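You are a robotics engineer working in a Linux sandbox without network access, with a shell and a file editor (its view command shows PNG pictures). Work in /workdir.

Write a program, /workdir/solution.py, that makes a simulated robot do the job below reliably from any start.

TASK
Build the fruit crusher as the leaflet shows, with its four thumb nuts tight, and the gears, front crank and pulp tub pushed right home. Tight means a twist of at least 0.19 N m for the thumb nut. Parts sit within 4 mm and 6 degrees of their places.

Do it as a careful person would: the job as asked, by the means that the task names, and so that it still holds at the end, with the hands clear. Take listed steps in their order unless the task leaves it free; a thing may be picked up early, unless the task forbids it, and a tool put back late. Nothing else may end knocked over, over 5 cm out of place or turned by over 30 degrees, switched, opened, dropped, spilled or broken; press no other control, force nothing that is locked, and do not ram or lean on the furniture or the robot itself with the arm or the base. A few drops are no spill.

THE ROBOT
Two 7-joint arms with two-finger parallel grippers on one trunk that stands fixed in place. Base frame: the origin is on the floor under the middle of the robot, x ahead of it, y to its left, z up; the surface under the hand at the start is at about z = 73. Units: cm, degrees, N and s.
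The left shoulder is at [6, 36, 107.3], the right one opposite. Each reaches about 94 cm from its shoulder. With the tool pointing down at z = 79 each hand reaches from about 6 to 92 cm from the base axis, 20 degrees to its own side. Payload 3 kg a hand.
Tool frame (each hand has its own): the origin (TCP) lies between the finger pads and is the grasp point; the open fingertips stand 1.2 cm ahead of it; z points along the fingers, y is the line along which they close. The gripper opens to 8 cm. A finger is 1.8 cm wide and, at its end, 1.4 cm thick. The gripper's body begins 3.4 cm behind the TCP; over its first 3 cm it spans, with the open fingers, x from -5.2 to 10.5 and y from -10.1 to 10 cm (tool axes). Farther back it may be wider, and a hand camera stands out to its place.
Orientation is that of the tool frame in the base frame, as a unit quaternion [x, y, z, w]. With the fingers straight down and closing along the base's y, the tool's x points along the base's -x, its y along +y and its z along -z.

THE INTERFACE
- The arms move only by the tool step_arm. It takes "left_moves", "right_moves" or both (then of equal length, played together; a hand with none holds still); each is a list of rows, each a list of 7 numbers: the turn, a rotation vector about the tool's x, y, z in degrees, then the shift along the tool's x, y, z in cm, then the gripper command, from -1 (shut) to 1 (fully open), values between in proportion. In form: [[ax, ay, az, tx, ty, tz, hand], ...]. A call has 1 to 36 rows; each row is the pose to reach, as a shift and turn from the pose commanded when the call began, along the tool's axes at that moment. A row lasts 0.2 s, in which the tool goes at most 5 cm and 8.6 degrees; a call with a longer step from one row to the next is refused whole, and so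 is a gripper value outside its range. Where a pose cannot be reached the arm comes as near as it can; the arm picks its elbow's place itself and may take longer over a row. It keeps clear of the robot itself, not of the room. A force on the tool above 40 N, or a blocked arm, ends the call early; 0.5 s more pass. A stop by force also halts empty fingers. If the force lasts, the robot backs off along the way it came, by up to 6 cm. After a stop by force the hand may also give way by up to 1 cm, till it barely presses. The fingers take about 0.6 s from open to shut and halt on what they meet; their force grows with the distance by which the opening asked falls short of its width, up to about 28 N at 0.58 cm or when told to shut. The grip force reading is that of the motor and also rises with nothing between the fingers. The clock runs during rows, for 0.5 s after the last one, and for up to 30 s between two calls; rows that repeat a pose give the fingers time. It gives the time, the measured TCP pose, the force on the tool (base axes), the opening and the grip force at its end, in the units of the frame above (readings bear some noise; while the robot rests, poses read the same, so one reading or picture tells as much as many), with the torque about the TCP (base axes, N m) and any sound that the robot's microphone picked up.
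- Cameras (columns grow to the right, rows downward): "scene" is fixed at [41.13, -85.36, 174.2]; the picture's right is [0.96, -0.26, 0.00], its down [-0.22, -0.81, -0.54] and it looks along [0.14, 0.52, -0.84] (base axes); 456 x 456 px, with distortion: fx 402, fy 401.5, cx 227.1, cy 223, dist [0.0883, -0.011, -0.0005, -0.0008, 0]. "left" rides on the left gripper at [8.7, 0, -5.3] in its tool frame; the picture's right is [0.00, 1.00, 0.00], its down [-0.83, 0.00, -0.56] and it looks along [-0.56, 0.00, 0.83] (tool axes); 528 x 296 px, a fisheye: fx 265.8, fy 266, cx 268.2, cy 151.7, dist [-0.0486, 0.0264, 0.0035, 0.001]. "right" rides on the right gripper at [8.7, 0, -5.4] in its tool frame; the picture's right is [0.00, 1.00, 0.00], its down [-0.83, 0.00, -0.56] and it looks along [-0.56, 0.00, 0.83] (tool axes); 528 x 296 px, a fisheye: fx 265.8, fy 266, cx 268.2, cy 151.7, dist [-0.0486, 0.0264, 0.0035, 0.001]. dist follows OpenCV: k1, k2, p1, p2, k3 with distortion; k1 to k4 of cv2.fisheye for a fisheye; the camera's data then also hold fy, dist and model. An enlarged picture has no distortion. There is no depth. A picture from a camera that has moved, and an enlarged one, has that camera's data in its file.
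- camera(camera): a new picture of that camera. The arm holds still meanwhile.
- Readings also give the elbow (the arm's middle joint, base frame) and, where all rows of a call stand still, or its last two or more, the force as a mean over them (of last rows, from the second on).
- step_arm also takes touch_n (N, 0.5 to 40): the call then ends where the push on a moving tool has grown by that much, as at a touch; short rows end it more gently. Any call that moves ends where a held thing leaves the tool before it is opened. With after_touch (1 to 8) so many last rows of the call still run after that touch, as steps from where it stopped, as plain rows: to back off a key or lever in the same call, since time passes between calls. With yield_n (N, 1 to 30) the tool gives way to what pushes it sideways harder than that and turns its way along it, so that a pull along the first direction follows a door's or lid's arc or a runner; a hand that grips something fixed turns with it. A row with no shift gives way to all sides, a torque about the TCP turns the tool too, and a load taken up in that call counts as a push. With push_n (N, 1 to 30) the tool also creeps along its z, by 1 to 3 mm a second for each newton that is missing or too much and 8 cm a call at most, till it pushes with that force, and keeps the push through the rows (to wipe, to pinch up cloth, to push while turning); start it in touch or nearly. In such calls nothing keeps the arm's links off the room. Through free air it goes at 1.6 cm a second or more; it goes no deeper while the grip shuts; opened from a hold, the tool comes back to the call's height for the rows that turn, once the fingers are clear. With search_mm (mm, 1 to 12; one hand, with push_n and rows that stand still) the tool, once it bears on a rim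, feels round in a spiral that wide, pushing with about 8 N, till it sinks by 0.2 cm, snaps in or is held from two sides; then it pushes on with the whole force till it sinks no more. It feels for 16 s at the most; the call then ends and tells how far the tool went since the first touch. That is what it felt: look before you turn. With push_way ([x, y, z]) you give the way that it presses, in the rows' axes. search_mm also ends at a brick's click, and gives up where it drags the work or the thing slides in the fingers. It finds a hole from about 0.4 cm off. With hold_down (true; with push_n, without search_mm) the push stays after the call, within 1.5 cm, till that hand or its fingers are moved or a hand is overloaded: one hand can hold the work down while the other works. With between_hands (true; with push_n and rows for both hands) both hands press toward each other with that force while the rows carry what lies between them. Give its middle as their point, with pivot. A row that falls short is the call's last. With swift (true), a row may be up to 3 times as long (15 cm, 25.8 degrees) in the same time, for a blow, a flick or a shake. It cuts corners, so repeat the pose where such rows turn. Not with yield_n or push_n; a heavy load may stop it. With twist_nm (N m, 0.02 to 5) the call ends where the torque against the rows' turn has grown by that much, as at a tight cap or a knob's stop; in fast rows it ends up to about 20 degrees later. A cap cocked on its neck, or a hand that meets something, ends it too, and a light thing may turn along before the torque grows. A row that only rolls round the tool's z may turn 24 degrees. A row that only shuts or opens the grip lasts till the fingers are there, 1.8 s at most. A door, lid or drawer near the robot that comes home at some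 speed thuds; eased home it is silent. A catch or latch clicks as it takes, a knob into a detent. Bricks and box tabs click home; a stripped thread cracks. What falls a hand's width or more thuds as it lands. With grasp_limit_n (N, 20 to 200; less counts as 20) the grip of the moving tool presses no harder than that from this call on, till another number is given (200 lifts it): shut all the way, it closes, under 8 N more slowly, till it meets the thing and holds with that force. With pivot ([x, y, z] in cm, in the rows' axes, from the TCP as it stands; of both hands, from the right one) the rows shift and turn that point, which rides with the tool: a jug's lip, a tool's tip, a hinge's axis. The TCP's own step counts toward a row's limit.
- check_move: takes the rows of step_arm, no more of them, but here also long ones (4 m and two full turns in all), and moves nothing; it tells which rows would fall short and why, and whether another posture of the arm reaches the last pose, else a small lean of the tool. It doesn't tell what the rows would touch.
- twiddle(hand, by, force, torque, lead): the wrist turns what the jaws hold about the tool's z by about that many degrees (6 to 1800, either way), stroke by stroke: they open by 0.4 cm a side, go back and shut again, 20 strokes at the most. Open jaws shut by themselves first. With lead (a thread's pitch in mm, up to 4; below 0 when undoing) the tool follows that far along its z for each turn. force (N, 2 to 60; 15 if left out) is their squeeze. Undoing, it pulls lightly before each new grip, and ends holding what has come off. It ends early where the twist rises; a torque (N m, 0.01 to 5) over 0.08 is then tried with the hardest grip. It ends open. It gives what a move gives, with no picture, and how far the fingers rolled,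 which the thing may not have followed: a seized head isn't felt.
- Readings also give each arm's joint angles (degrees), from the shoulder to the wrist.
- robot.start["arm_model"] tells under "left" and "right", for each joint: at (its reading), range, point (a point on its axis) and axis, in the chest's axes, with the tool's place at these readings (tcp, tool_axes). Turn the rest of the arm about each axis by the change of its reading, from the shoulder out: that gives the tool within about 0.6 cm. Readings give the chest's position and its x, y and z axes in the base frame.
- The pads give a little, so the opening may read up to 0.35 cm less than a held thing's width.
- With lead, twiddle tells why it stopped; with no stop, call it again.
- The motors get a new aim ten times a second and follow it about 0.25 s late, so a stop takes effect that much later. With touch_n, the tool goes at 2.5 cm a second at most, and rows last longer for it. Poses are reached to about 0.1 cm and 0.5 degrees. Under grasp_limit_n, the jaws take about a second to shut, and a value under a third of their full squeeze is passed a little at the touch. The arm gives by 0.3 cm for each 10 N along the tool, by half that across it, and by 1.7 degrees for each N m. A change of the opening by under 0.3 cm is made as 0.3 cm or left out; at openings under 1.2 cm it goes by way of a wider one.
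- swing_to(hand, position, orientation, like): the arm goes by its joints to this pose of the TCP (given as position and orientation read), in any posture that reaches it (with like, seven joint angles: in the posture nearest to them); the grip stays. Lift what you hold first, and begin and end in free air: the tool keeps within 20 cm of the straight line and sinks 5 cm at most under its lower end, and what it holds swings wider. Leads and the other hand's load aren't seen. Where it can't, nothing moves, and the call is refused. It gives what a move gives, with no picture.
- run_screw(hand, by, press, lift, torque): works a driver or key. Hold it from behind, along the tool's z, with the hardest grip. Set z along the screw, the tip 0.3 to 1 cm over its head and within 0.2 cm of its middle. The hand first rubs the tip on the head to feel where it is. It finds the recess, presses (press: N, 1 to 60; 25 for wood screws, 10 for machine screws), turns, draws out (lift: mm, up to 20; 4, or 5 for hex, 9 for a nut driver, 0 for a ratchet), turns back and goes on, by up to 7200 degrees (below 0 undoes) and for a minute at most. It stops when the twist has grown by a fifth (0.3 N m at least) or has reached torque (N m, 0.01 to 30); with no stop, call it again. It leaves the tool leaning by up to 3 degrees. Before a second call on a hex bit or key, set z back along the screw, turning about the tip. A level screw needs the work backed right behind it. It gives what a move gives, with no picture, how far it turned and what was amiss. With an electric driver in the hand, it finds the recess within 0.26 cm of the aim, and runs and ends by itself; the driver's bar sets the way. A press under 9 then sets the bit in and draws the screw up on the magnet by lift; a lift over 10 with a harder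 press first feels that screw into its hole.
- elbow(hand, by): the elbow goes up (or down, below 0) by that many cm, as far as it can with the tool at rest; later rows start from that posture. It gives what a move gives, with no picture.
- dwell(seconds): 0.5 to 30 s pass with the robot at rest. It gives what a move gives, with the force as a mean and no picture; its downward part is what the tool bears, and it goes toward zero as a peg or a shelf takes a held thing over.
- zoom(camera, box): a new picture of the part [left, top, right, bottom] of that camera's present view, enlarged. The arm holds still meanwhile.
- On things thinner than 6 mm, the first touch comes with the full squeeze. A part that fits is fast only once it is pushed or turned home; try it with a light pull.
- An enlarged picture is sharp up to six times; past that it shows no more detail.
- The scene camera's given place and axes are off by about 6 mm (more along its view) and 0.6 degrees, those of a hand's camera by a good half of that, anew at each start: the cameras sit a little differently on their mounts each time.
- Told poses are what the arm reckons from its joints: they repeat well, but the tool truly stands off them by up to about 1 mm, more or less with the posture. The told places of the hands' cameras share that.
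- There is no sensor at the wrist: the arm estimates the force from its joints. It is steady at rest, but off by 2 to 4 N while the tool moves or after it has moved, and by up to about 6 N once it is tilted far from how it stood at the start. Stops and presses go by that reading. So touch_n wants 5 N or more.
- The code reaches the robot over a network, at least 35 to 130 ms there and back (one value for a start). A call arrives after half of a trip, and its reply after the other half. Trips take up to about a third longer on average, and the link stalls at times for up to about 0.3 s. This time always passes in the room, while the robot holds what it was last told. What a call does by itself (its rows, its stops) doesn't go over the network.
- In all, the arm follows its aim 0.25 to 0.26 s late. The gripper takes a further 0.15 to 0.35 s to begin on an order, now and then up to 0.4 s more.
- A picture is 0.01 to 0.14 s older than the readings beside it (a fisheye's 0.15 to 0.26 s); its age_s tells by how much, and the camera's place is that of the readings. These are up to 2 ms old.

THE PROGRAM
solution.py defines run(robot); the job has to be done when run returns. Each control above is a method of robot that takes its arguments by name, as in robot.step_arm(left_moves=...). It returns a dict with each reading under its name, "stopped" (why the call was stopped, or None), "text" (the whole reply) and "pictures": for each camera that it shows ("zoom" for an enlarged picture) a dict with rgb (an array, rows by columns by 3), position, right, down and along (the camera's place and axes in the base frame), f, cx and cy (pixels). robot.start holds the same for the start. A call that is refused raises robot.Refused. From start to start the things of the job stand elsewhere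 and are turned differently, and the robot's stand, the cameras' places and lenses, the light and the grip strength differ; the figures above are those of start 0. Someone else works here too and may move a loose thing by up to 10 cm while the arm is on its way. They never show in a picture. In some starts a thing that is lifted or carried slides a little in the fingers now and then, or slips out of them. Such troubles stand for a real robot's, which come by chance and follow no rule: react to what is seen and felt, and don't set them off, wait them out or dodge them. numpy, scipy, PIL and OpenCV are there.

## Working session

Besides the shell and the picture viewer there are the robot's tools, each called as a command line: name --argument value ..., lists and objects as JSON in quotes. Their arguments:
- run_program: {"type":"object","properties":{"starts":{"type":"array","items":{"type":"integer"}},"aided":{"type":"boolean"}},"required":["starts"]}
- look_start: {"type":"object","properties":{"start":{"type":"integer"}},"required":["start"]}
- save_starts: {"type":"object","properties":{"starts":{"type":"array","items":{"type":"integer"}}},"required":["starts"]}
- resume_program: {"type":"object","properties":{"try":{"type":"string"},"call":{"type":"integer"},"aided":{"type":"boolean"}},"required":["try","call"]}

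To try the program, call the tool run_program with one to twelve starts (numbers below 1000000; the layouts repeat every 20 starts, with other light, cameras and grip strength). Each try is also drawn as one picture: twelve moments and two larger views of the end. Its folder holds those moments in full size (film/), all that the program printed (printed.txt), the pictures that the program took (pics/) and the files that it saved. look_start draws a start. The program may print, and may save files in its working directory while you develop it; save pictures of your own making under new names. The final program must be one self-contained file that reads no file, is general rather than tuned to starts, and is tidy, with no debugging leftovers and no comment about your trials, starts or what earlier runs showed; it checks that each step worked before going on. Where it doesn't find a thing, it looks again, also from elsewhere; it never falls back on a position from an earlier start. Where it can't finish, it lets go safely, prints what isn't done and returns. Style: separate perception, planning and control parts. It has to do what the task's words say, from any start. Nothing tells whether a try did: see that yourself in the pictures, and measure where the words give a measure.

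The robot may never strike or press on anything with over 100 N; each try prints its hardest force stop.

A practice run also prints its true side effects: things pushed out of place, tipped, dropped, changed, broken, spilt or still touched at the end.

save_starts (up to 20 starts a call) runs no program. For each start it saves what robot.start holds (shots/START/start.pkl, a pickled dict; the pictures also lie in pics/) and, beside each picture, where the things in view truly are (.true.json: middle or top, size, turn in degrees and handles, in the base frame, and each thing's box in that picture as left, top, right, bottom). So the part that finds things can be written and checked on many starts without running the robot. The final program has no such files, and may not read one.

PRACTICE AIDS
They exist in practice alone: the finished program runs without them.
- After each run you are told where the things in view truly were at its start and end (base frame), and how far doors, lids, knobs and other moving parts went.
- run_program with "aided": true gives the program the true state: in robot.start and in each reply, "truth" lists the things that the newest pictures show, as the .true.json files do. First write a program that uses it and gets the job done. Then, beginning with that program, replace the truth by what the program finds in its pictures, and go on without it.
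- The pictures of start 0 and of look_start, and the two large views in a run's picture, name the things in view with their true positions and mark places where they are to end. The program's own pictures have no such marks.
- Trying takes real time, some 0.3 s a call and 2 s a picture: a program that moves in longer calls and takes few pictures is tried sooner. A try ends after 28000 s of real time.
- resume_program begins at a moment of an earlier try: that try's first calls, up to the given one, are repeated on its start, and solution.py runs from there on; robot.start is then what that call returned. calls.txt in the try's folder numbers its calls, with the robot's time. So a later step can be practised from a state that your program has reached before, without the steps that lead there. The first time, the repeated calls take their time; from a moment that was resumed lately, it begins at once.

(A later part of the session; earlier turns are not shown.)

```bash
cd /workdir && cat src/55_handle.py
```

```text
class Handler:
    """Looks at, picks up, carries and lines up things, with one arm at a time."""

    def __init__(self, robot):
        self.robot = robot
        self.left, self.right = Arm(robot, "left"), Arm(robot, "right")
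        self.arm = self.left
        self.scene = Scene()
        self.planner = Planner(self.scene, [self.right, self.left])
        self.frames = {}
        self.headroom = 27
        self.load = self.grip = self.grasp = None
        self.last_seen = []

    # ---- Moving ----

    def obstacles(self):
        return Obstacles(self.scene.level + self.headroom, self.scene.bodies(self.load))

    def movers(self, tool):
        held = [(self.load.shape, tool @ self.grasp)] if self.load else []
        return hand_bodies(tool, self.arm.opening) + held

    def travel(self, goal):
        arm = self.arm
        path = route(arm.kinematics, arm.joints, arm.tool, goal, self.movers, self.obstacles())
        arm.follow(path, 0.6 if self.load else 1.0)
        if abs(arm.joints[2]) > 30:
            arm.raise_elbow()

    def park(self):
        side = 1 if self.arm is self.left else -1
        self.travel(hold(self.arm.kinematics.shoulder + [24, side * 26, 4], side * 30))

    def use(self, arm):
        if arm is not self.arm:
            self.park()
            self.arm = arm
            if arm in self.frames:
                self.scene.move_frame(self.frames[arm])

    # ---- Looking ----

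    def look(self, target, distance, radius, yaw=None, lean=30):
        """A view of a ball about the target, or None if the arm can't get there."""
        yaw = self.arm.kinematics.bearing(target) if yaw is None else yaw
        for pose in viewpoints(self.arm, self.obstacles(), target, distance, yaw, lean):
            self.travel(pose)
            return self.arm.picture(target, radius)
        return None

    def find_frame(self):
        self.use(self.right)
        for spot in ((58, -15), (58, 15), (58, -45)):
            wide = self.look([*spot, TABLE_Z], 50, 50, yaw=0, lean=20)
            for patch in wide.patches("green")[:2] if wide else ():
                view = self.look(wide.on_level(patch, TABLE_Z + 8), 40, 21, yaw=0)
                found = self.scene.sightings([view], Finder("frame"), 1) if view else []
                for pose, _ in found:
                    self.scene.add("frame", pose @ turn(Z, 180 * (pose[0, 0] < 0)))
                    return
        raise Setback("the frame is nowhere to be seen")

    def calibrate_camera(self):
        arm = self.arm
        target = apply(self.scene.frame, [0, 0, 10])
        bearing = arm.kinematics.bearing(target)
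        side = 1 if arm is self.right else -1
        views = [self.look(target, 32, 15, bearing + side * swing, 10) for swing in (-70, 40, 150)]
        pads = []
        for opening in (6.5, 2.0):
            arm.set_jaws(opening)
            pads.append(arm.picture(apply(arm.tool, PAD_MIDDLE * Z), opening / 2 + 2.4))
        arm.set_jaws(8)
        arm.correction, self.frames[arm] = calibrate([v for v in views if v], pads, self.scene.frame)
        note('calibrated', arm.side, arm.correction, to_twist(self.frames[arm]))  #D
        self.scene.move_frame(self.frames[arm])
        self.scene.level = np.mean([frame[2, 3] for frame in self.frames.values()])

    def sweep(self, spots, swing=0):
        """Views from above of spots given in the frame's axes."""
        targets = apply(self.scene.frame, [(*spot, 0) for spot in spots])
        views = [self.look(target, 47, 26, self.arm.kinematics.bearing(target) + swing)
                 for target in targets]
        return [view for view in views if view]

    def views_of(self, target, radius):
        """A view from where the hand is and then, as more are wanted, from other sides."""
        yield self.arm.picture(target, radius)
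        for swing in (50, -50):
            yaw = self.arm.kinematics.bearing(target) + swing
            if view := self.look(target, max(24, 2.5 * radius), radius, yaw, 20):
                yield view

    def survey(self):
        if not self.scene.things:
            self.find_frame()
        views = []
        for arm in (self.right, self.left):
            self.use(arm)
            self.calibrate_camera()
            views += self.sweep(STATIONS[arm.side])
        self.scene.take_stock(views)
        self.seek()
        self.headroom = 6.5

    def lose(self, thing):
        self.scene.things.remove(thing)
        self.last_seen.append(thing.middle)

    def search_views(self):
        """Batches of views: round the places where things were lost, then of the whole table."""
        while self.last_seen:
            place = self.last_seen.pop()
            if np.linalg.norm((place - self.arm.kinematics.shoulder)[:2]) > 80:
                self.use(self.left if self.arm is self.right else self.right)
            for swing in (0, 60, -60):
                self.arm.jaws = 8
                yield self.sweep([apply(inverse(self.scene.frame), place)[:2]], swing)
        for swing in (0, 50):
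            for arm in sorted(self.frames, key=lambda arm: arm is not self.arm):
                self.use(arm)
                arm.jaws = 8
                yield self.sweep(STATIONS[arm.side], swing)

    def seek(self):
        """Looks for the parts that the scene lacks."""
        batches = self.search_views()
        while missing := self.scene.missing():
            views = next(batches, None)
            if views is None:
                raise Setback(f"no {' and no '.join(missing)} can be found")
            self.scene.take_stock(views)

    def locate(self, thing, view=None):
        """Measures a loose thing from close by."""
        view = view or self.arm.picture(thing.middle, thing.shape.radius + 1.5)
        swivel = min(4, np.degrees(0.2 / thing.shape.radius))
        slack = [0.25, 0.25, 0.06, 0.2, 3 if thing.kind in ("roller", "gear") else 0.2, swivel]
        pivot = shift(*thing.middle) @ turn(Z, heading(thing.pose[:3, 1]) - 90)
        pose, rating = search([view], thing.shape, thing.pose, slack, self.scene.bodies(thing), pivot)
        note('locate', thing.kind, twist_between(thing.pose, pose), rating)  #D
        show(view, [(thing.shape, pose)], self.scene.bodies(thing), f'locate {rating:.2f}')  #D
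        if rating < SURE:
            self.lose(thing)
            raise Setback(f"the {thing.kind} is not where it was")
        thing.pose = pose

    def measure_frame(self, view, *without):
        """Takes the frame's pose from a view, so that the arm's own errors drop out."""
        scene = self.scene
        scene.move_frame(self.frames[self.arm])
        pivot = shift(*self.arm.tool[:3, 3])
        pose, rating = search([view], SHAPES["frame"], scene.frame, [0.12] * 3 + [0.15] * 3,
                              scene.bodies(scene.things[0], *without), pivot)
        note('frame', twist_between(pivot, pose @ inverse(scene.frame) @ pivot), rating)  #D
        if rating > 0.35:
            scene.move_frame(pose)

    def measure_load(self, view):
        """Takes from a view how the load sits between the pads."""
        tool, load = self.arm.tool, self.load
        pivot = tool @ shift(z=PAD_MIDDLE)
        pose, rating = max((search([view], load.shape, tool @ self.grasp, slack,
                                   self.scene.bodies(load), pivot) for slack in (SNUG, SLIPPED)),
                           key=lambda result: result[1])
        note('load', load.kind, to_twist(inverse(tool) @ pose @ self.grip.pose), rating)  #D
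        show(view, [(load.shape, pose)], [], f'load {rating:.2f}')  #D
        if rating < SURE:
            raise Setback(f"the {load.kind} doesn't sit in the hand as it should")
        load.pose, self.grasp = pose, inverse(tool) @ pose

    def inspect(self, thing, slack):
        """Measures a thing on the frame. Returns its place in the frame's axes."""
        for widening, view in enumerate(self.views_of(thing.middle, thing.shape.radius + 3), 1):
            self.measure_frame(view)
            others = self.scene.bodies(thing)
            pose, rating = search([view], thing.shape, thing.pose, np.multiply(slack, widening),
                                  others, thing.pose)
            note('inspect', thing.kind, to_twist(inverse(self.scene.frame) @ pose), rating)  #D
            show(view, [(thing.shape, pose), others[0]], others[1:], f'inspect {rating:.2f}')  #D
            if rating > SURE:
                thing.pose = pose
                return inverse(self.scene.frame) @ pose
        self.lose(thing)
        raise Setback(f"the {thing.kind} is not on the frame")

    # ---- Handling ----

    def pick(self, move):
        thing, grip = move.thing, move.grip
        self.use(move.arm)
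        arm = self.arm
        arm.jaws = grip.width + SPARE_OPENING
        self.travel(thing.pose @ move.symmetry @ grip.pose @ shift(z=-HOVER))
        self.locate(thing)
        tool = thing.pose @ move.symmetry @ grip.pose
        arm.follow([tool @ shift(z=-4)], 0.5)
        if not arm.creep([tool], 2.0) and gap(arm.tool, tool)[0] > 0.15:
            raise Setback(f"something is in the way of the {thing.kind}")
        arm.set_jaws(0)
        if not -0.5 < arm.opening - grip.width < 0.3:
            arm.set_jaws(max(arm.opening, grip.width) + 0.8)
            raise Setback(f"the jaws missed the {thing.kind}")
        self.load, self.grip, self.grasp = thing, grip, inverse(grip.pose)
        lift = way_out(thing.kind, grip, arm.tool @ self.grasp)
        arm.follow([pose @ grip.pose for pose in lift], 0.25)
        between = (apply(arm.tool @ self.grasp, thing.shape.middle) + arm.tool[:3, 3]) / 2
        self.measure_load(arm.picture(between, thing.shape.radius + 1))

    def let_go(self, spare=0.8):
        """Opens the jaws and draws the hand back. Returns what it held."""
        thing, self.load = self.load, None
        thing.pose = self.arm.tool @ self.grasp
        self.arm.set_jaws(self.grip.width + spare)
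        self.withdraw()
        return thing

    def withdraw(self):
        """Draws the empty hand back along its fingers, as far as there is room."""
        arm = self.arm
        obstacles = Obstacles(self.scene.level, self.scene.bodies())
        poses = [arm.tool @ shift(z=-back) for back in (HOVER, 6, 4.5, 3)]
        roomy = [pose for pose, room in zip(poses, arm.kinematics.solve(poses)[1])
                 if room > 0 and obstacles.clearance(self.movers(pose)[2:], 0.3) >= 0.3]
        arm.follow(roomy[:1] or poses[-1:], 0.3)

    def set_down(self, goal):
        """Lowers the load onto the table through these poses."""
        tools = [pose @ inverse(self.grasp) for pose in goal]
        self.travel(tools[0])
        self.arm.creep(tools[1:], 2.0)
        if (self.arm.tool - tools[-1])[2, 3] > 0.6:
            raise Setback(f"there is no room to set the {self.load.kind} down")
        thing = self.let_go()
        thing.pose = goal[-1]
        self.locate(thing)

    def carrying_to(self, place):
        """The tool pose that has the load at a place given in the frame's axes."""
        return self.scene.frame @ place @ inverse(self.grasp)

    def line_up(self, place, focus, radius):
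        """Brings the load to a place on the frame by looking at both in one view."""
        if gap(self.arm.tool, self.carrying_to(place))[0] > 1:
            self.scene.move_frame(self.frames[self.arm])
            self.travel(self.carrying_to(shift(z=1.5) @ place))
        for _ in range(5):
            view = self.arm.picture(apply(self.scene.frame, focus), radius)
            self.measure_load(view)
            self.measure_frame(view)
            show(view, [(self.load.shape, self.load.pose), self.scene.bodies()[0]], self.scene.bodies(self.load)[1:], 'line up')  #D
            goal = self.carrying_to(place)
            distance, angle = gap(self.arm.tool, goal)
            note('line up', twist_between(self.arm.tool, goal))  #D
            if distance < 0.25 and angle < 1.5:
                return
            self.arm.creep([goal], 2.0)
        raise Setback(f"the {self.load.kind} can't be lined up")

    def slide(self, *places, speed=0.8, touch=9):
        """Eases the load through places on the frame. Returns how far off the last one it ends."""
        self.arm.creep([self.carrying_to(place) for place in places], speed, touch)
        note('slide', to_twist(inverse(self.scene.frame @ places[-1]) @ self.arm.tool @ self.grasp), self.arm.stopped)  #D
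        return (inverse(self.scene.frame) @ self.arm.tool @ self.grasp - places[-1])[:3, 3]

    def ease_in(self, entry, way, run_up, depth, focus, radius):
        """Slides the load `depth` past the place where it begins to engage, feeling round a snag."""
        def along(distance, aside=np.zeros(3)):
            return shift(*distance * way + aside) @ entry

        across = np.eye(3)[way == 0]
        for reach in (0, 0.12, 0.22):
            self.line_up(along(-run_up), focus, radius)
            for aside in ring(reach, 0, 6 if reach else 1, 150 * reach)[:, :2] @ across:
                self.slide(along(-0.3, aside), speed=1.2)
                if self.slide(along(0.55, aside), speed=0.5) @ way > -0.25:
                    if self.slide(along(depth, aside / 2), speed=1.2) @ way > -0.35:
                        return
                self.slide(along(-0.3, aside), speed=1.5, touch=25)
            self.slide(along(-run_up), speed=1.5, touch=25)
        raise Setback(f"the {self.load.kind} won't go in")

    def begin(self, stroke):
        """Brings the empty hand down to the start of a stroke. Returns the stroke's other poses."""
        if stroke is None:
            raise Setback("the hand can't get at the part")
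        self.use(stroke.arm)
        self.arm.jaws = stroke.opening
        above, *poses = (self.scene.frame @ pose for pose in stroke.path)
        self.travel(above)
        if not self.arm.creep(poses[:1], 2.5) and gap(self.arm.tool, poses[0])[0] > 0.15:
            raise Setback("something is in the way of the fingers")
        return poses

    def shove(self, stroke, force=0):
        """Pushes along a stroke; with a force, on past its end until that force is met."""
        start, end = self.begin(stroke)
        arm, way = self.arm, unit((end - start)[:3, 3])
        if force:
            arm.creep([shift(*-0.3 * way) @ end], 1.5, 8)
            met = not arm.creep([shift(*1.8 * way) @ end], 0.45, force)
        else:
            met = not arm.creep([end], 1.5, 15)
        note('shoved', (end - arm.tool)[:3, 3] @ way, arm.force, met)  #D
        arm.play([shift(*-back * way) @ arm.tool for back in (0.4, 0.8)])
        self.withdraw()
        return met

    def recover(self):
        """Gets the hand empty and clear after a setback."""
        arm, load = self.arm, self.load
        arm.read(self.robot.dwell(seconds=1))
        if load and arm.opening < max(0.05, self.grip.width - 0.9):
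            load.pose, self.load = arm.tool @ self.grasp, None
            self.lose(load)
        if self.obstacles().clearance(self.movers(arm.tool)) < 2:
            arm.creep([shift(z=4) @ arm.tool], 2.5, 25)
        if self.load:
            goal = self.planner.put_away(load, arm, self.grip._replace(pose=inverse(self.grasp)))
            if goal is None:
                raise Setback(f"there is nowhere to put the {load.kind}")
            self.set_down(goal)
```

```bash
cd /workdir && cat src/42_plan.py
```

```text
def tilted(yaw, lean=0):
    """The tool's attitude from above.

    At yaw 0 the jaws close along y and the camera is toward -x; `lean` raises the camera.
    """
    return turn(Z, yaw) @ turn(Y, lean) @ POINTING_DOWN


def hold(point, yaw, lean=0):
    """The tool's pose with the middle of its pads at a point."""
    return shift(*point) @ tilted(yaw, lean) @ shift(z=-PAD_MIDDLE)


def leeway(arm, obstacles, poses):
    """For each tool pose, the joints' room in degrees; less if the forearm comes near a thing."""
    joints, room = arm.kinematics.solve(poses)
    return np.minimum(room, 6 * obstacles.forearm_room(arm.kinematics, joints))


def viewpoints(arm, obstacles, target, distance, yaw, lean):
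    """Clear, reachable tool poses that aim the camera at a point, nearest to the wish first."""
    lens = apply(arm.mount, [0, 0, distance])
    changes = sorted(itertools.product(range(-90, 91, 30), range(-40, 41, 10)),
                     key=lambda change: abs(change[0]) + 2 * abs(change[1]))
    poses = [shift(*target) @ tilted(yaw + swing, lean + tip) @ shift(*-lens)
             for swing, tip in changes if -35 <= lean + tip <= 45]
    for pose, room in zip(poses, leeway(arm, obstacles, poses)):
        if room > 8 and obstacles.clearance(hand_bodies(pose, 8)) >= 3:
            yield pose


Grip = collections.namedtuple("Grip", "pose width cost", defaults=[0])
Move = collections.namedtuple("Move", "cost thing arm grip symmetry goal")
Stroke = collections.namedtuple("Stroke", "cost thing arm opening path")

PAD_MIDDLE, HOVER, SPARE_OPENING, HANG = 0.33, 7.5, 1.2, 60
STATIONS = {"right": [(-12, -4), (-14, -22), (-8, -38), (14, -38), (24, -24), (16, -4)],
            "left": [(16, 20), (14, 46), (-8, 46), (-10, 26), (-14, 8)]}
AS_IT_LIES = [np.eye(4)]
HALF_TURNS = [np.eye(4), turn(Z, 180)]
QUARTER_ROLLS = [turn(Y, angle) for angle in range(0, 360, 90)]
SYMMETRIES = {
    "block": HALF_TURNS, "hopper": HALF_TURNS, "crank": AS_IT_LIES, "tub": AS_IT_LIES,
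    "roller": [roll @ turn(Y, play) for roll in QUARTER_ROLLS for play in (0, 7.5, -7.5, 17, -17)],
    "bar": [half @ turn(X, angle) for half in HALF_TURNS for angle in (0, 180)],
    "gear": [half @ roll for half in HALF_TURNS for roll in QUARTER_ROLLS],
    "nut": [turn(Z, angle) for angle in range(0, 360, 30)]}
# Grips with which a part can go to its seat.
FITTING_GRIPS = {
    "block": [Grip(hold((0, 0, 0.57), yaw, lean), 2.5, abs(lean) / 30)
              for yaw in (0, 180) for lean in (0, 15, -15, 30)],
    "roller": [Grip(hold((0, -8.35, 0), 90, lean), 0.9, (lean + 18) / 9) for lean in (-18, -9, 0)],
    "bar": [Grip(hold((x, 0, 0.66 + abs(lean) / 130), yaw, lean), 1.68, abs(x) / 3 + abs(lean) / 30)
            for x in (0, 2.6, -2.6) for yaw in (0, 180) for lean in (0, 15, -15)],
    "nut": [Grip(hold((0, 0, 1.35), yaw, lean), 2.64, abs(lean) / 2)
            for yaw in range(0, 360, 30) for lean in (0, 6, -6)],
    "gear": [Grip(turn(Y, roll) @ hold((0, 0, 1.75), yaw), 1.39)
             for roll in (0, 15, -15, 30) for yaw in (0, 180)],
    "crank": [Grip(hold((0, -1.25, 0.1), yaw), 2.19, yaw > 90) for yaw in (90, 270)],
    "hopper": [Grip(hold((x, y, 7.2), yaw + 90 * (y == 0), lean), 0.3, abs(lean) / 30)
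               for x, y in ((0, 6.85), (0, -6.85), (7.35, 0), (-7.35, 0))
               for yaw in (0, 180) for lean in (0, 20)],
    "tub": [Grip(hold((-8.7, 0, 3.6), yaw, lean), 2.4, abs(lean) / 30)
            for yaw in (0, 180) for lean in (0, 15, -15)]}
# Where else a part can be pinched to shift it: a point, the way the jaws close, and the width.
PINCHES = {
    "block": [((0, 0, 0), Y, 2.5), ((0, 0.9, 0), X, 3.3), ((0, -0.9, 0), X, 3.3),
              ((0, 0, 0), (1.65, 1.25, 0), 4.14), ((0, 0, 0), (1.65, -1.25, 0), 4.14)],
    "roller": [((0, 0, 0), apply(turn(Y, roll), X), 4.96) for roll in range(0, 180, 30)],
    "bar": [((x, 0, 0), Y, 1.68) for x in (0, 3, -3, 5, -5, 7, -7, 8.5, -8.5, 9.2, -9.2)],
    "nut": [((0, 0, 0.9), apply(turn(Z, yaw), X), 2.64) for yaw in range(0, 180, 30)],
    "gear": [((0, 0, 0), Y, 1.39)],
    "crank": [((0, -1.25, 0), X, 2.19), ((7, -4.6, 0), X, 2.14), ((3.5, -2.62, 0), Y, 0.55)],
    "hopper": [((0, side * 6.85, 7.2), Y, 0.3) for side in SIGNS]
    + [((side * 7.35, 0, 7.2), X, 0.3) for side in SIGNS],
    "tub": [((-8.7, 0, 3.6), Y, 2.4), ((6.25, 0, 4.2), X, 0.3)]
    + [((-0.8, side * 4.15, 4.2), Y, 0.3) for side in SIGNS]}


def carrying_grips(thing, level):
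    """Grips from above on a part, however it lies."""
    grips = []
    top = bounds(thing.shape, thing.pose)[1][2]
    for point, closing, width in PINCHES[thing.kind]:
        point, closing = apply(thing.pose, point), unit(thing.pose[:3, :3] @ closing)
        point[2] = max(point[2], top - max(1.3, width / 2))
        lever = np.linalg.norm((point - thing.middle)[:2])
        for side, lean in itertools.product(SIGNS, (0, 7, -7, 15, -15, 22, -22, 30, 42)):
            tool = hold(point, heading(closing) + 90 * side, lean)
            tool[2, 3] += max(0, level + 0.2 - bounds(FINGER, tool)[0][2])
            if abs(closing[2]) < 0.27:
                grips.append(Grip(inverse(thing.pose) @ tool, width, lever / 4 + width / 3))
    return grips


def way_out(kind, grip, pose):
    """The poses through which a part is lifted.

    A roller held by its square is too heavy to stay level, so it is swung up to hang.
    """
    if kind != "roller" or grip.width > 1:
        return [shift(z=height) @ pose for height in (2.5, 5)]
    hinge = shift(*apply(pose, [0, 6.1, 0]) - 0.65 * Z) @ turn(Z, heading(pose[:3, 1]) - 90)
    swing = [shift(z=tilt / HANG) @ hinge @ turn(X, -tilt) @ inverse(hinge) @ pose
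             for tilt in np.linspace(0, HANG, 7)[1:]]
    return swing + [shift(z=4) @ swing[-1]]


def pushes(point, way, run_up, attitudes):
    """For each attitude, tool poses that come down and then drive the fingertips to a point."""
    paths = []
    for attitude in attitudes:
        corners = PAD.corners * [1, 0, 1]
        tip = corners[np.argmax(apply(attitude, corners) @ (way - Z))]
        end = shift(*point) @ attitude @ shift(*-tip)
        start = shift(*-run_up * way) @ end
        paths.append([shift(z=5) @ start, start, end])
    return paths


def cheapest(plans):
    return min(filter(None, plans), key=lambda plan: plan.cost, default=None)


class Planner:
    """Chooses which arm works on which part, and how."""

    def __init__(self, scene, arms):
        self.scene, self.arms = scene, arms

    def _obstacles(self, thing):
        return Obstacles(self.scene.level, self.scene.bodies(thing))

    @staticmethod
    def _strain(arm, obstacles, paths):
        """For each list of tool poses, a cost for nearness to the arm's limits; inf if beyond."""
        room = leeway(arm, obstacles, [pose for path in paths for pose in path])
        room = np.minimum.reduceat(room, np.cumsum([0] + [len(path) for path in paths[:-1]]))
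        return np.where(room > 2, 1.5 * (1 - np.minimum(room, 24) / 24) ** 2, np.inf)

    @staticmethod
    def _tightness(obstacles, path, opening, least):
        """A cost for how near the hand comes to things; inf if it is nearer than `least`."""
        room = 1.0
        for shape, pose in (body for tool in path for body in hand_bodies(tool, opening)):
            room = obstacles.clearance([(shape, pose)], room, table=False)
            height = bounds(shape, pose)[0][2] - obstacles.level
            if room <= least or height < (0 if shape is FINGER else 0.5):
                return np.inf
        return 2 * (1 - room)

    def move(self, thing, pose, symmetries, grips, goals):
        """The cheapest way of taking a part from a pose to one of the goals, or None.

        A goal is a list of the part's poses on its way in; it is let go at the last one.
        """
        picks, puts = {}, {}
        for (g, grip), (s, symmetry) in itertools.product(enumerate(grips), enumerate(symmetries)):
            tool = pose @ symmetry @ grip.pose
            if tool[2, 2] < -0.6:
                lift = way_out(thing.kind, grip, pose @ symmetry)
                picks[g, s] = [tool, tool @ shift(z=-3), tool @ shift(z=-HOVER),
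                               lift[-1] @ grip.pose, shift(z=5) @ lift[-1] @ grip.pose]
        for g, (k, goal) in itertools.product({g for g, _ in picks}, enumerate(goals)):
            if (goal[-1] @ grips[g].pose)[2, 2] < -0.6:
                puts[g, k] = [step @ grips[g].pose for step in goal[::-1]]
                puts[g, k].append(puts[g, k][0] @ shift(z=-4))
        if not puts:
            return None
        obstacles = self._obstacles(thing)

        @functools.cache
        def tightness(g, index, picking):
            if picking:
                return self._tightness(obstacles, picks[g, index], grips[g].width + SPARE_OPENING, 0.15)
            return self._tightness(obstacles, puts[g, index], grips[g].width + 0.3, 0)

        options = []
        for arm in self.arms:
            pick_strain = dict(zip(picks, self._strain(arm, obstacles, list(picks.values()))))
            put_strain = dict(zip(puts, self._strain(arm, obstacles, list(puts.values()))))
            for (g, s), k in itertools.product(picks, range(len(goals))):
                if np.isfinite(strain := pick_strain[g, s] + put_strain.get((g, k), np.inf)):
                    first, last = picks[g, s][0], puts[g, k][0]
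                    distance, angle = gap(first, last)
                    slant = 2 + first[2, 2] + last[2, 2]
                    cost = grips[g].cost + strain + distance / 100 + angle / 400 + 6 * slant
                    options.append((cost, g, s, k, arm))
        best = Move(np.inf, *[None] * 5)
        for cost, g, s, k, arm in sorted(options, key=lambda option: option[0]):
            for index, picking in ((s, True), (k, False)):
                if cost < best.cost:
                    cost += tightness(g, index, picking)
            if cost < best.cost:
                best = Move(cost, thing, arm, grips[g], symmetries[s], goals[k])
        return best if best.thing else None

    def stroke(self, thing, paths, opening):
        """The best of several paths of the empty hand, given in the frame's axes, or None."""
        placed = [[self.scene.frame @ blend(start, end, part) for start, end in zip(path, path[1:])
                   for part in (0, 0.33, 0.67, 1)] for path in paths]
        obstacles = self._obstacles(thing)
        costs = [self._tightness(obstacles, path, opening, 0.05) + rank / 10
                 for rank, path in enumerate(placed)]
        return cheapest(Stroke(cost, thing, arm, opening, path) for arm in self.arms
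                        for path, cost in zip(paths, costs + self._strain(arm, obstacles, placed))
                        if np.isfinite(cost))

    def resting_places(self, thing, attitude):
        """For free spots on the table, the roomiest and handiest first: the ways to set it there."""
        scene, shape = self.scene, thing.shape
        spots = apply(scene.frame, [(x, y, 0) for x in range(-24, 31, 2) for y in range(-50, 61, 2)])
        spots = spots[outside_by(scene.ground, spots) < 0]
        room = np.full(len(spots), 13.0)
        for other, pose in scene.bodies(thing):
            for corners in (apply(pose, solid) for solid in other.solids):
                below_hand = corners[:, 2].max() < scene.level + 4.2
                room = np.minimum(room, outside_by(ConvexHull(corners[:, :2]), spots) + 7 * below_hand)
        costs = np.linalg.norm(spots - thing.middle, axis=1) / 15 - room
        for arm in self.arms:
            reach = np.linalg.norm((spots - arm.kinematics.shoulder)[:, :2], axis=1)
            costs += np.maximum(np.abs(reach - 53) - 18, 0) / 3
        centred = shift(*-apply(attitude, shape.middle)[:2], -bounds(shape, attitude)[0][2]) @ attitude
        obstacles = self._obstacles(thing)
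        for spot in distinct(spots[np.argsort(costs)], 3, 40):
            poses = [shift(*spot[:2], scene.level) @ turn(Z, yaw) @ centred for yaw in range(0, 360, 30)]
            yield [pose for pose in poses
                   if outside_by(scene.ground, apply(pose, shape.corners)).max() < 1.5
                   and obstacles.clearance([(shape, pose)], 2, table=False) >= 2]

    def put_away(self, thing, arm, grip):
        """The poses through which an arm can set down the part that it holds, or None."""
        obstacles = self._obstacles(thing)
        for poses in self.resting_places(thing, np.eye(4)):
            for pose in poses:
                goal = [*way_out(thing.kind, grip, pose)[::-1], pose]
                path = [step @ grip.pose for step in goal]
                if np.isfinite(self._strain(arm, obstacles, [path])[0]) and np.isfinite(
                        self._tightness(obstacles, [shift(z=0.5) @ tool for tool in path],
                                        grip.width + 0.8, 0.3)):
                    return goal
        return None

    def reaches(self, kind, *places):
        """Whether one arm can hold a part, in the usual grip, at all these places on the frame."""
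        path = [self.scene.frame @ place @ FITTING_GRIPS[kind][0].pose for place in places]
        return any(arm.kinematics.solve(path)[1].min() > 2 for arm in self.arms)

    def to_seat(self, thing, pose, way_in):
        return self.move(thing, pose, SYMMETRIES[thing.kind], FITTING_GRIPS[thing.kind], [way_in])

    def relay(self, thing, way_in):
        """A move that sets a part down where it can be taken to its seat from, or None."""
        grips = carrying_grips(thing, self.scene.level)
        if not self.move(thing, thing.pose, AS_IT_LIES, grips, [[thing.pose]]):
            return None
        found = []
        for poses in self.resting_places(thing, np.eye(4)):
            for pose in poses:
                onward = self.to_seat(thing, pose, way_in)
                first = onward and self.move(thing, thing.pose, AS_IT_LIES, grips,
                                             [[shift(z=3) @ pose, pose]])
                if first:
                    found.append(first._replace(cost=first.cost + onward.cost))
            if len(found) >= 8:
                break
        return cheapest(found)

    def push_aside(self, thing, way_in):
        """A stroke that slides a bar sideways to where it can be gripped, or None."""
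        place = inverse(self.scene.frame) @ thing.pose
        obstacles = self._obstacles(thing)
        for distance, side in itertools.product(range(2, 9), SIGNS):
            poses = [thing.pose @ shift(y=side * (distance + spare)) for spare in (-0.5, 0.5)]
            if all(obstacles.clearance([(thing.shape, pose)], 1, table=False) > 0.3
                   and self.to_seat(thing, pose, way_in) for pose in poses):
                way = side * place[:3, 1]
                attitudes = [tilted(heading(way) + yaw, sign * lean) for lean in (0, 5, 9, 14, 20)
                             for yaw, sign in ((0, 1), (180, -1))]
                points = apply(place, [(x, side * (distance - 0.87), 0) for x in (0, 3, -3)]) - 0.2 * Z
                paths = [path for point in points for path in pushes(point, way, distance + 0.4, attitudes)]
                if stroke := self.stroke(thing, paths, 8):
                    return stroke
        return None

    def next_action(self, kind, way_in):
        """What to do first to bring a loose part to its seat, or None.

        A part that lies on the frame goes first, and so do parts far from the right arm.
        """
        things = sorted(self.scene.loose(kind), key=lambda thing: -thing.middle[1])
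        things = [thing for thing in things if thing.middle[2] > self.scene.level + 9] or things
        direct = [move._replace(cost=move.cost - thing.middle[1] / 8) for thing in things
                  if (move := self.to_seat(thing, thing.pose, way_in))]
        detours = (plan(thing, way_in) for plan in (self.relay, self.push_aside)[:1 + (kind == "bar")]
                   for thing in things)
        return cheapest(direct) or next(filter(None, detours), None)
```

```bash
cd /workdir && cat src/50_control.py src/34_scene.py
```

```text
# ======================================================================================
# Control
# ======================================================================================

class Setback(Exception):
    """A step went wrong in a way that another attempt may mend."""


class Arm:
    """One arm with its gripper and camera."""

    ROW_CM, ROW_DEGREES, ROWS_PER_CALL = 4.8, 8.2, 20

    def __init__(self, robot, side):
        self.robot, self.side = robot, side
        start = robot.start
        chest = from_axes(start["chest position"], start["chest axes"])
        self.kinematics = Kinematics(start["arm_model"][side], chest)
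        self.read(start)
        self.lens = {key: start["pictures"][side][key] for key in ("f", "cx", "cy")}
        self.mount = inverse(self.tool) @ View(start["pictures"][side], self.tool, self.opening).told
        self.correction = np.zeros(6)
        self.jaws = min(8.0, self.opening)

    def read(self, reply):
        self.tool = shift(*reply[f"{self.side}_position"])
        self.tool[:3, :3] = Rotation.from_quat(reply[f"{self.side}_orientation"]).as_matrix()
        self.force = np.array(reply[f"{self.side}_force"], float)
        self.opening = float(reply[f"{self.side}_gripper_width"])
        self.joints = np.array(reply[f"{self.side}_joint angles"], float)
        self.stopped = reply["stopped"] or ""

    def play(self, poses, **options):
        """Runs one row for each pose."""
        rows = [[*np.roll(to_twist(inverse(self.tool) @ pose), 3).tolist(), self.jaws / 4 - 1]
                for pose in poses]
        self.read(self.robot.step_arm(**{f"{self.side}_moves": rows}, **options))
        if "left the tool" in self.stopped:
            raise Setback("the part slipped out of the fingers")

    def paced(self, waypoints, pace):
        """One pose a row along the waypoints, easing in and out; `pace` 1 is full speed."""
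        points = [self.tool, *waypoints]
        legs = [max(np.divide(gap(a, b), (self.ROW_CM, self.ROW_DEGREES))) + 1e-6
                for a, b in zip(points, points[1:])]
        ends = np.cumsum(legs)
        count = int(np.ceil(ends[-1] / pace + 1.5))
        steps = np.minimum(1, 0.4 * np.minimum(np.arange(count) + 1, count - np.arange(count)))
        poses = []
        for reached in np.cumsum(steps) / steps.sum() * ends[-1]:
            leg = min(np.searchsorted(ends, reached), len(legs) - 1)
            poses.append(blend(points[leg + 1], points[leg], (ends[leg] - reached) / legs[leg]))
        return poses

    def follow(self, waypoints, pace=1.0):
        """Moves through free air."""
        poses = self.paced(waypoints, pace) + [waypoints[-1]]
        parts = np.array_split(poses, -(-len(poses) // self.ROWS_PER_CALL))
        for part in parts:
            self.play(part)
            distance, angle = gap(self.tool, part[-1])
            if self.stopped or max(distance, angle / 4) > (0.5 if part is parts[-1] else 3):
                raise Setback(f"the {self.side} arm fell short {self.stopped}")

    def creep(self, waypoints, speed=1.0, touch=10):
        """Moves at `speed` cm/s until it meets `touch` newtons. Tells whether it got through."""
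        poses = []
        for start, goal in zip([self.tool, *waypoints], waypoints):
            distance, angle = gap(start, goal)
            count = int(np.clip(np.ceil(max(distance, angle / 8) / (0.2 * speed)),
                                1, 36 // len(waypoints)))
            poses += [blend(start, goal, (k + 1) / count) for k in range(count)]
        self.play(poses, touch_n=touch)
        if not self.stopped and gap(self.tool, poses[-1])[0] > 0.25:
            self.play([self.tool @ inverse(poses[-1]) @ self.tool])
            return False
        return not self.stopped

    def set_jaws(self, opening):
        self.jaws = float(np.clip(opening, 0, 8))
        self.play([self.tool])

    def screw(self, torque, pitch):
        """Runs down the nut between the jaws. Tells whether it met the torque twice in a row."""
        met = 0
        for _ in range(6):
            self.read(self.robot.twiddle(hand=self.side, by=1260, force=15, torque=torque, lead=pitch))
            self.jaws = self.opening
            met = met + 1 if "torque" in self.stopped else 0
            if met == 2 or (self.stopped and not met):
                break
        return met == 2

    def raise_elbow(self):
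        self.read(self.robot.elbow(hand=self.side, by=30))

    def picture(self, point, radius):
        """An enlarged view of a ball about the point."""
        local = apply(inverse(self.tool @ self.mount), point)
        off_axis = np.arctan2(np.linalg.norm(local[:2]), local[2])
        column, row = unit(local[:2]) * off_axis * self.lens["f"] + [self.lens["cx"], self.lens["cy"]]
        half = np.clip(np.arctan2(radius, np.linalg.norm(local)) * self.lens["f"], 44, 205)
        column, row = np.clip(column, half + 1, 527 - half), np.clip(row, 9, 287)
        area = [float(v) for v in (column - half, row - 8, column + half, row + 8)]
        self.read(self.robot.dwell(seconds=0.5))
        reply = self.robot.zoom(camera=self.side, box=area)
        view = View(reply["pictures"]["zoom"], self.tool, self.opening)
        view.pose = view.corrected(self.correction)
        keep_view(self, view)  #D
        return view


def on_table(view, shape, pose, level, others):
    """Whether the table's colour shows round a body."""
    corners = apply(pose, shape.corners) * [1, 1, 0]
    outward = ring(0.8, level, 24)
    points = corners[np.argmax(outward @ corners.T, axis=1)] + outward
    points = points[view.shows(view.project(points)) & view.in_sight(points, [(shape, pose), *others], 0.1)]
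    return view.coloured("table", view.project(points)).sum() > 0.3 * len(points)


def overlap(first, second):
    """Whether two bodies share a good part of the smaller one's ground."""
    small, large = sorted((ConvexHull(apply(pose, shape.corners)[:, :2])
                           for shape, pose in (first, second)), key=lambda hull: hull.volume)
    rim = small.points[small.vertices]
    return (outside_by(large, (rim + rim.mean(axis=0)) / 2) < 0).mean() > 0.25


class Thing:
    def __init__(self, kind, pose):
        self.kind, self.shape, self.pose = kind, SHAPES[kind], pose
        self.fitted = kind == "frame"
        self.bore_known = False

    @property
    def middle(self):
        return apply(self.pose, self.shape.middle)


class Scene:
    """What the robot believes to stand where."""

    def __init__(self):
        self.level = TABLE_Z
        self.things = []
        self.footprints = np.zeros((0, 2))

    @property
    def frame(self):
        return self.things[0].pose

    @property
    def ground(self):
        """The part of the table that is known to be there, since things have stood round it."""
        return ConvexHull(self.footprints)

    def add(self, kind, pose):
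        self.things.append(Thing(kind, pose))
        self.footprints = np.vstack([self.footprints, apply(pose, SHAPES[kind].corners)[:, :2]])
        for load, place in RACK_LOADS.get(kind, ()):
            self.add(load, pose @ place)

    def move_frame(self, pose):
        """Takes a fresh measure of the frame; all that is fitted goes with it."""
        change = pose @ inverse(self.frame)
        for thing in self.things:
            if thing.fitted:
                thing.pose = from_twist(to_twist(change @ thing.pose))

    def loose(self, kind):
        return [thing for thing in self.things if thing.kind == kind and not thing.fitted]

    def fitted_at(self, kind, place):
        """The fitted part of a kind that lies nearest a place on the frame, if any is near."""
        for thing in self.things:
            near = gap(thing.pose, self.frame @ place)[0] < 3.5 or COUNTS.get(kind) == 1
            if thing.kind == kind and thing.fitted and near:
                return thing
        return None

    def bodies(self, *without):
        return [(thing.shape, thing.pose) for thing in self.things if thing not in without]

    def sightings(self, views, finder, most):
        """(pose, support) of things that the views bear out and nothing known accounts for."""
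        known, shape = self.bodies(), finder.shape

        def best_apart(results, least, count):
            kept = []
            for pose, rating in sorted(results, key=lambda result: -result[1]):
                rivals = known + [(shape, other) for other, _ in kept]
                if rating > least and not any(overlap((shape, pose), rival) for rival in rivals):
                    kept.append((pose, rating))
            return kept[:count]

        def in_all_views(pose):
            lengths = np.array([view.edges_of(shape, pose, known)[3].sum() for view in views])
            fits = [(fit([view], shape, pose, ON_TABLE / 2, known, reaches=(4, 2)), length ** 2)
                    for view, length in zip(views, lengths) if length >= 0.4 * lengths.max()]
            mean = np.average([[*twist_between(pose, found), rating] for (found, rating), _ in fits],
                              axis=0, weights=[weight for _, weight in fits])
            whole = max(view.shows(view.project(apply(pose, shape.corners))).mean() for view in views)
            return nudged(pose, mean[:6]), mean[6] * (whole if shape.radius < 20 else 1)

        glimpses = [result for view in views
                    for result in finder.find(view, self.level, known, most + 2)]
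        checked = [in_all_views(nudged(pose, [0, 0, 0, 0, 0, yaw]))
                   for pose, _ in best_apart(glimpses, 0.35, most + 4) for yaw in (0, 180)]
        note('sightings', finder.kind, [(p[:2, 3].round(1).tolist(), round(float(r), 2)) for p, r in checked])  #D
        return best_apart(checked, 0.4, most)

    def missing(self):
        """How many things of each kind are yet to be found."""
        return collections.Counter(COUNTS) - collections.Counter(thing.kind for thing in self.things)

    def take_stock(self, views):
        """Adds the missing things that the views show."""
        for kind, wanted in self.missing().items():
            for pose, _ in self.sightings(views, Finder(kind), wanted):
                self.add(kind, pose)
```

```bash
cd /workdir && cat src/20_models.py
```

```text
# ======================================================================================
# The kit and the hand
# ======================================================================================
# The frame's own axes: x from its open front to its back, y to the left, z up from the table.
# Shafts lie along y, with their square ends toward -y.

SIGNS = (1, -1)
TABLE_Z = 73.0
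ALONG_Y = turn(X, -90)
BOARD_TOP, NOTCH_FLOOR, WALL_TOP, SEAT_TOP, STUD_TOP, RIM_TOP = 1.6, 9.9, 12.5, 14.5, 14.9, 15.2
WALL_Y, SHAFT_X, SHAFT_Z, STUD_X = 5.6, 2.6, 11.55, 8.5
BODY_Y, SHOULDER_Y, SHAFT_END_Y = 4.25, -7.0, -10.4


def chamfered(xs, ys, zs, cut):
    """A box with its top edges cut off."""
    corners = box(xs, ys, (zs[0], zs[1] - cut))
    low, high = corners.min(axis=0) + cut, corners.max(axis=0) - cut
    return np.vstack([corners, box((low[0], high[0]), (low[1], high[1]), zs[1:])])


def frame_shape():
    solids = [box(10.98, 9.96, (0, BOARD_TOP)), box((6.65, 7.45), 4.7, (BOARD_TOP, 2.87))]
    for side in SIGNS:
        wall = (side * 4.7, side * 6.5)
        solids.append(box(9.8, wall, (BOARD_TOP, NOTCH_FLOOR)))
        solids += [chamfered(span, wall, (NOTCH_FLOOR, WALL_TOP), 0.15)
                   for span in ((-9.8, -3.9), 1.3, (3.9, 9.8))]
        solids.append(box((side * 5.5, side * 6.7), 4.6, (7.55, SEAT_TOP)))
        solids.append(chamfered((side * 6.25, side * 6.7), 4.6, (SEAT_TOP, RIM_TOP), 0.1))
        for end in SIGNS:
            solids.append(chamfered((end * 5.5, end * 6.25), (side * 4.3, side * 4.6),
                                    (SEAT_TOP, RIM_TOP), 0.1))
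            solids.append(lathe((0.385, WALL_TOP), (0.385, STUD_TOP - 0.09), (0.295, STUD_TOP),
                                sides=16) + [end * STUD_X, side * WALL_Y, 0])
    return Shape(solids)


def block_shape():
    solids = [box(0.7, 0.95, (0, 1.0))]
    for side in SIGNS:
        solids.append(np.vstack([box((side * 0.7, side * 1.25), 1.25, (0, 2.4)),
                                 box((side * 0.9, side * 1.25), 1.25, (2.6,))]))
        solids += [box((side * 1.25, side * 1.65), (end * 0.951, end * 1.25), (0, 2.6))
                   for end in SIGNS]
    return Shape([solid - [0, 0, 1.3] for solid in solids], step=0.12)


def roller_shape():
    wave = ((2.478, 0.03), (2.465, 0.086), (2.436, 0.149), (2.36, 0.248), (2.07, 0.53))
    ridge = np.vstack([box((x,), half, BODY_Y) for x, half in wave])
    solids = [lathe((2.18, -BODY_Y), (2.18, BODY_Y), sides=36)]
    solids += [apply(turn(Z, 30 * k), ridge) for k in range(12)]
    return Shape([apply(ALONG_Y, solid) for solid in solids] + shaft_solids(7.0), step=0.25)


def shaft_solids(far_end):
    end = np.vstack([square(0.455, SHOULDER_Y), square(0.455, SHAFT_END_Y + 0.12),
                     square(0.335, SHAFT_END_Y)])
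    return [apply(ALONG_Y, lathe((0.65, SHOULDER_Y), (0.65, far_end), sides=24)), apply(ALONG_Y, end)]


def bar_shape():
    holes = [(ring(0.5, face * 0.49, 20) + [end * STUD_X, 0, 0], face * Z)
             for end in SIGNS for face in SIGNS]
    return Shape([box(9.7, 0.84, 0.49)], holes, step=0.2)


def nut_shape():
    return Shape([lathe((0.785, -1.6), (0.785, 0.2)), lathe((1.32, 0.2), (1.32, 1.6))],
                 [(ring(0.45, face * 1.6, 20), face * Z) for face in SIGNS], step=0.15)


def gear_shape():
    tooth = np.vstack([box((1.97, 2.52), 0.285, 0.55), box((2.95,), 0.115, 0.55),
                       box((1.97, 2.95), 0.02, 0.695)])
    solids = [lathe((2.07, -0.695), (2.07, 0.695), sides=36)]
    solids += [apply(turn(Z, 30 * k), tooth) for k in range(12)]
    return Shape([apply(ALONG_Y, solid) for solid in solids], step=0.17)


def bore_shape():
    """The two mouths of a gear's square hole."""
    mouths = [(apply(ALONG_Y, square(0.595, face * 0.695)), face * Y) for face in SIGNS]
    return Shape([box(0.03, 0.03, 0.03)], mouths, step=0.06)


def crank_shape():
    """The origin is the socket's mouth; the arm lies along x."""
    handle = lathe((0.79, -2.9), (1.07, -3.38), (1.07, -7.42), (0.79, -7.9), sides=24)
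    return Shape([apply(ALONG_Y, lathe((1.095, -2.9), (1.095, 0))),
                  box((0, 7.78), (-2.9, -2.35), 0.65), apply(ALONG_Y, handle) + [7, 0, 0]],
                 [(apply(ALONG_Y, square(0.595, 0)), Y)], step=0.15)


def hopper_shape():
    levels = [(6.15, 4.2, 0), (6.15, 4.2, 1.2), (7.5, 7, 6.2), (7.5, 7, 7.8)]
    solids = []
    for tier, side in itertools.product(zip(levels, levels[1:]), SIGNS):
        solids.append(np.vstack([box((side * (x - 0.3), side * x), y, (z,)) for x, y, z in tier]))
        solids.append(np.vstack([box(x - 0.3, (side * (y - 0.3), side * y), (z,))
                                 for x, y, z in tier]))
    return Shape(solids)


def tub_shape():
    solids = [box(6.4, 4.3, (0, 0.3)), box((-10, -6.4), 1.2, (2.75, 4.4))]
    for side in SIGNS:
        solids += [box(6.4, (side * 4, side * 4.3), (0.3, 5)),
                   box((side * 6.1, side * 6.4), 4, (0.3, 5))]
    return Shape(solids)


def roller_rack_shape():
    solids = [box(7.38, 7.4, (0, 0.78))]
    for side in SIGNS:
        rail = (side * 4.92, side * 6.12)
        solids.append(box(6.9, rail, (0.78, 3)))
        solids += [box(span, rail, (3, 3.95)) for span in ((-6.9, -4.95), 3.48, (4.95, 6.9))]
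    return Shape(solids, step=0.4)


def gear_rack_shape():
    solids = [box(3.95, 4.92, (0, 1.18))]
    for middle, side in itertools.product((2.7, -2.7), SIGNS):
        solids += [box(3.18, (middle + side * 0.86, middle + side * 1.22), (1.18, 2.6)),
                   box((side * 2.83, side * 3.18), (middle - 0.86, middle + 0.86), (1.18, 2.6))]
    return Shape(solids, step=0.3)


def leaflet_shape():
    """The origin is the middle of the lower edge; the marks are the frames round the drawings."""
    slope = turn(Y, -60.6)
    panels = [(0.85, 27.3, 20.2, -20.2), (9.75, 18.6, 20.2, -20.2), (9.75, 27.3, 0, -10.1),
              (0.85, 27.3, 20.2, 10.1)]
    marks = [(apply(slope, box(panel[:2], panel[2:], (0,))[[0, 1, 3, 2]]), slope[:3, 2])
             for panel in panels]
    return Shape([np.vstack([box((15.7,), 21.1, (0,)), apply(slope, box((0, 30.5), 21.1, (0,)))])],
                 marks, step=0.8)


def pad_shape():
    """The black pad of the finger on the tool's +y side."""
    depth = (0.005, 0.95)
    return Shape([np.vstack([box(0.878, depth, (-0.53, 0.98)), box(0.75, depth, (1.08,)),
                             box(0.51, depth, (1.21,))])], step=0.08)


def finger_shape():
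    """The finger on the tool's +y side, with its pad's face at y = 0."""
    return Shape([np.vstack([box(0.88, (0, 1.5), (-0.6, 0.9)), box(0.58, (0, 1.5), (1.2,))]),
                  np.vstack([box(0.9, (0.75, 1.7), (-0.6,)), box(1.05, (1.8, 2.65), (-2.2,))]),
                  box(1.05, (1.1, 2.65), (-3.4, -2.2))], step=0.3)


def palm_shape():
    return Shape([np.vstack([box(1.7, 10.1, (-3.4, -10.3)), box(2.1, 5, (-3.4,)),
                             box(3.2, 4, (-8, -10.3))])], step=0.8)


def wrist_shape():
    """The wrist, and the camera and plug that stand out from it, in the tool's frame."""
    return Shape([box((6.9, 10.8), 1.5, (-4.6, -8.7)), box((3, 8), 1, (-7, -11)),
                  box((-5.2, -2.5), 2.2, (-4.1, -8.4)), box(4, 8.8, (-11.5, -15)),
                  lathe((4.2, -10.3), (4.8, -11.3), (5.5, -19), (5.5, -29), sides=12)], step=0.8)


SHAPES = {"frame": frame_shape(), "block": block_shape(), "roller": roller_shape(),
          "bar": bar_shape(), "nut": nut_shape(), "gear": gear_shape(), "crank": crank_shape(),
          "hopper": hopper_shape(), "tub": tub_shape(), "roller rack": roller_rack_shape(),
          "gear rack": gear_rack_shape(), "leaflet": leaflet_shape()}
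SHAFT, BORE, PAD = Shape(shaft_solids(-BODY_Y), step=0.07), bore_shape(), pad_shape()
FINGER, PALM, WRIST = finger_shape(), palm_shape(), wrist_shape()
RACK_LOADS = {
    "roller rack": [("roller", shift(side * 4.22, 0, 3.65) @ turn(Y, side * 7.5))
                    for side in SIGNS],
    "gear rack": [("gear", shift(0, side * 2.7, 4.07) @ turn(Y, -15)) for side in SIGNS]}
COUNTS = {"leaflet": 1, "roller rack": 1, "gear rack": 1, "hopper": 1, "tub": 1, "bar": 2,
          "crank": 1, "block": 4, "nut": 4}
POINTING_DOWN = turn(Y, 180)


def hand_bodies(tool, opening):
    """The hand as (shape, pose) pairs."""
    return [(FINGER, tool @ shift(y=opening / 2)),
            (FINGER, tool @ turn(Z, 180) @ shift(y=opening / 2)), (PALM, tool), (WRIST, tool)]
```

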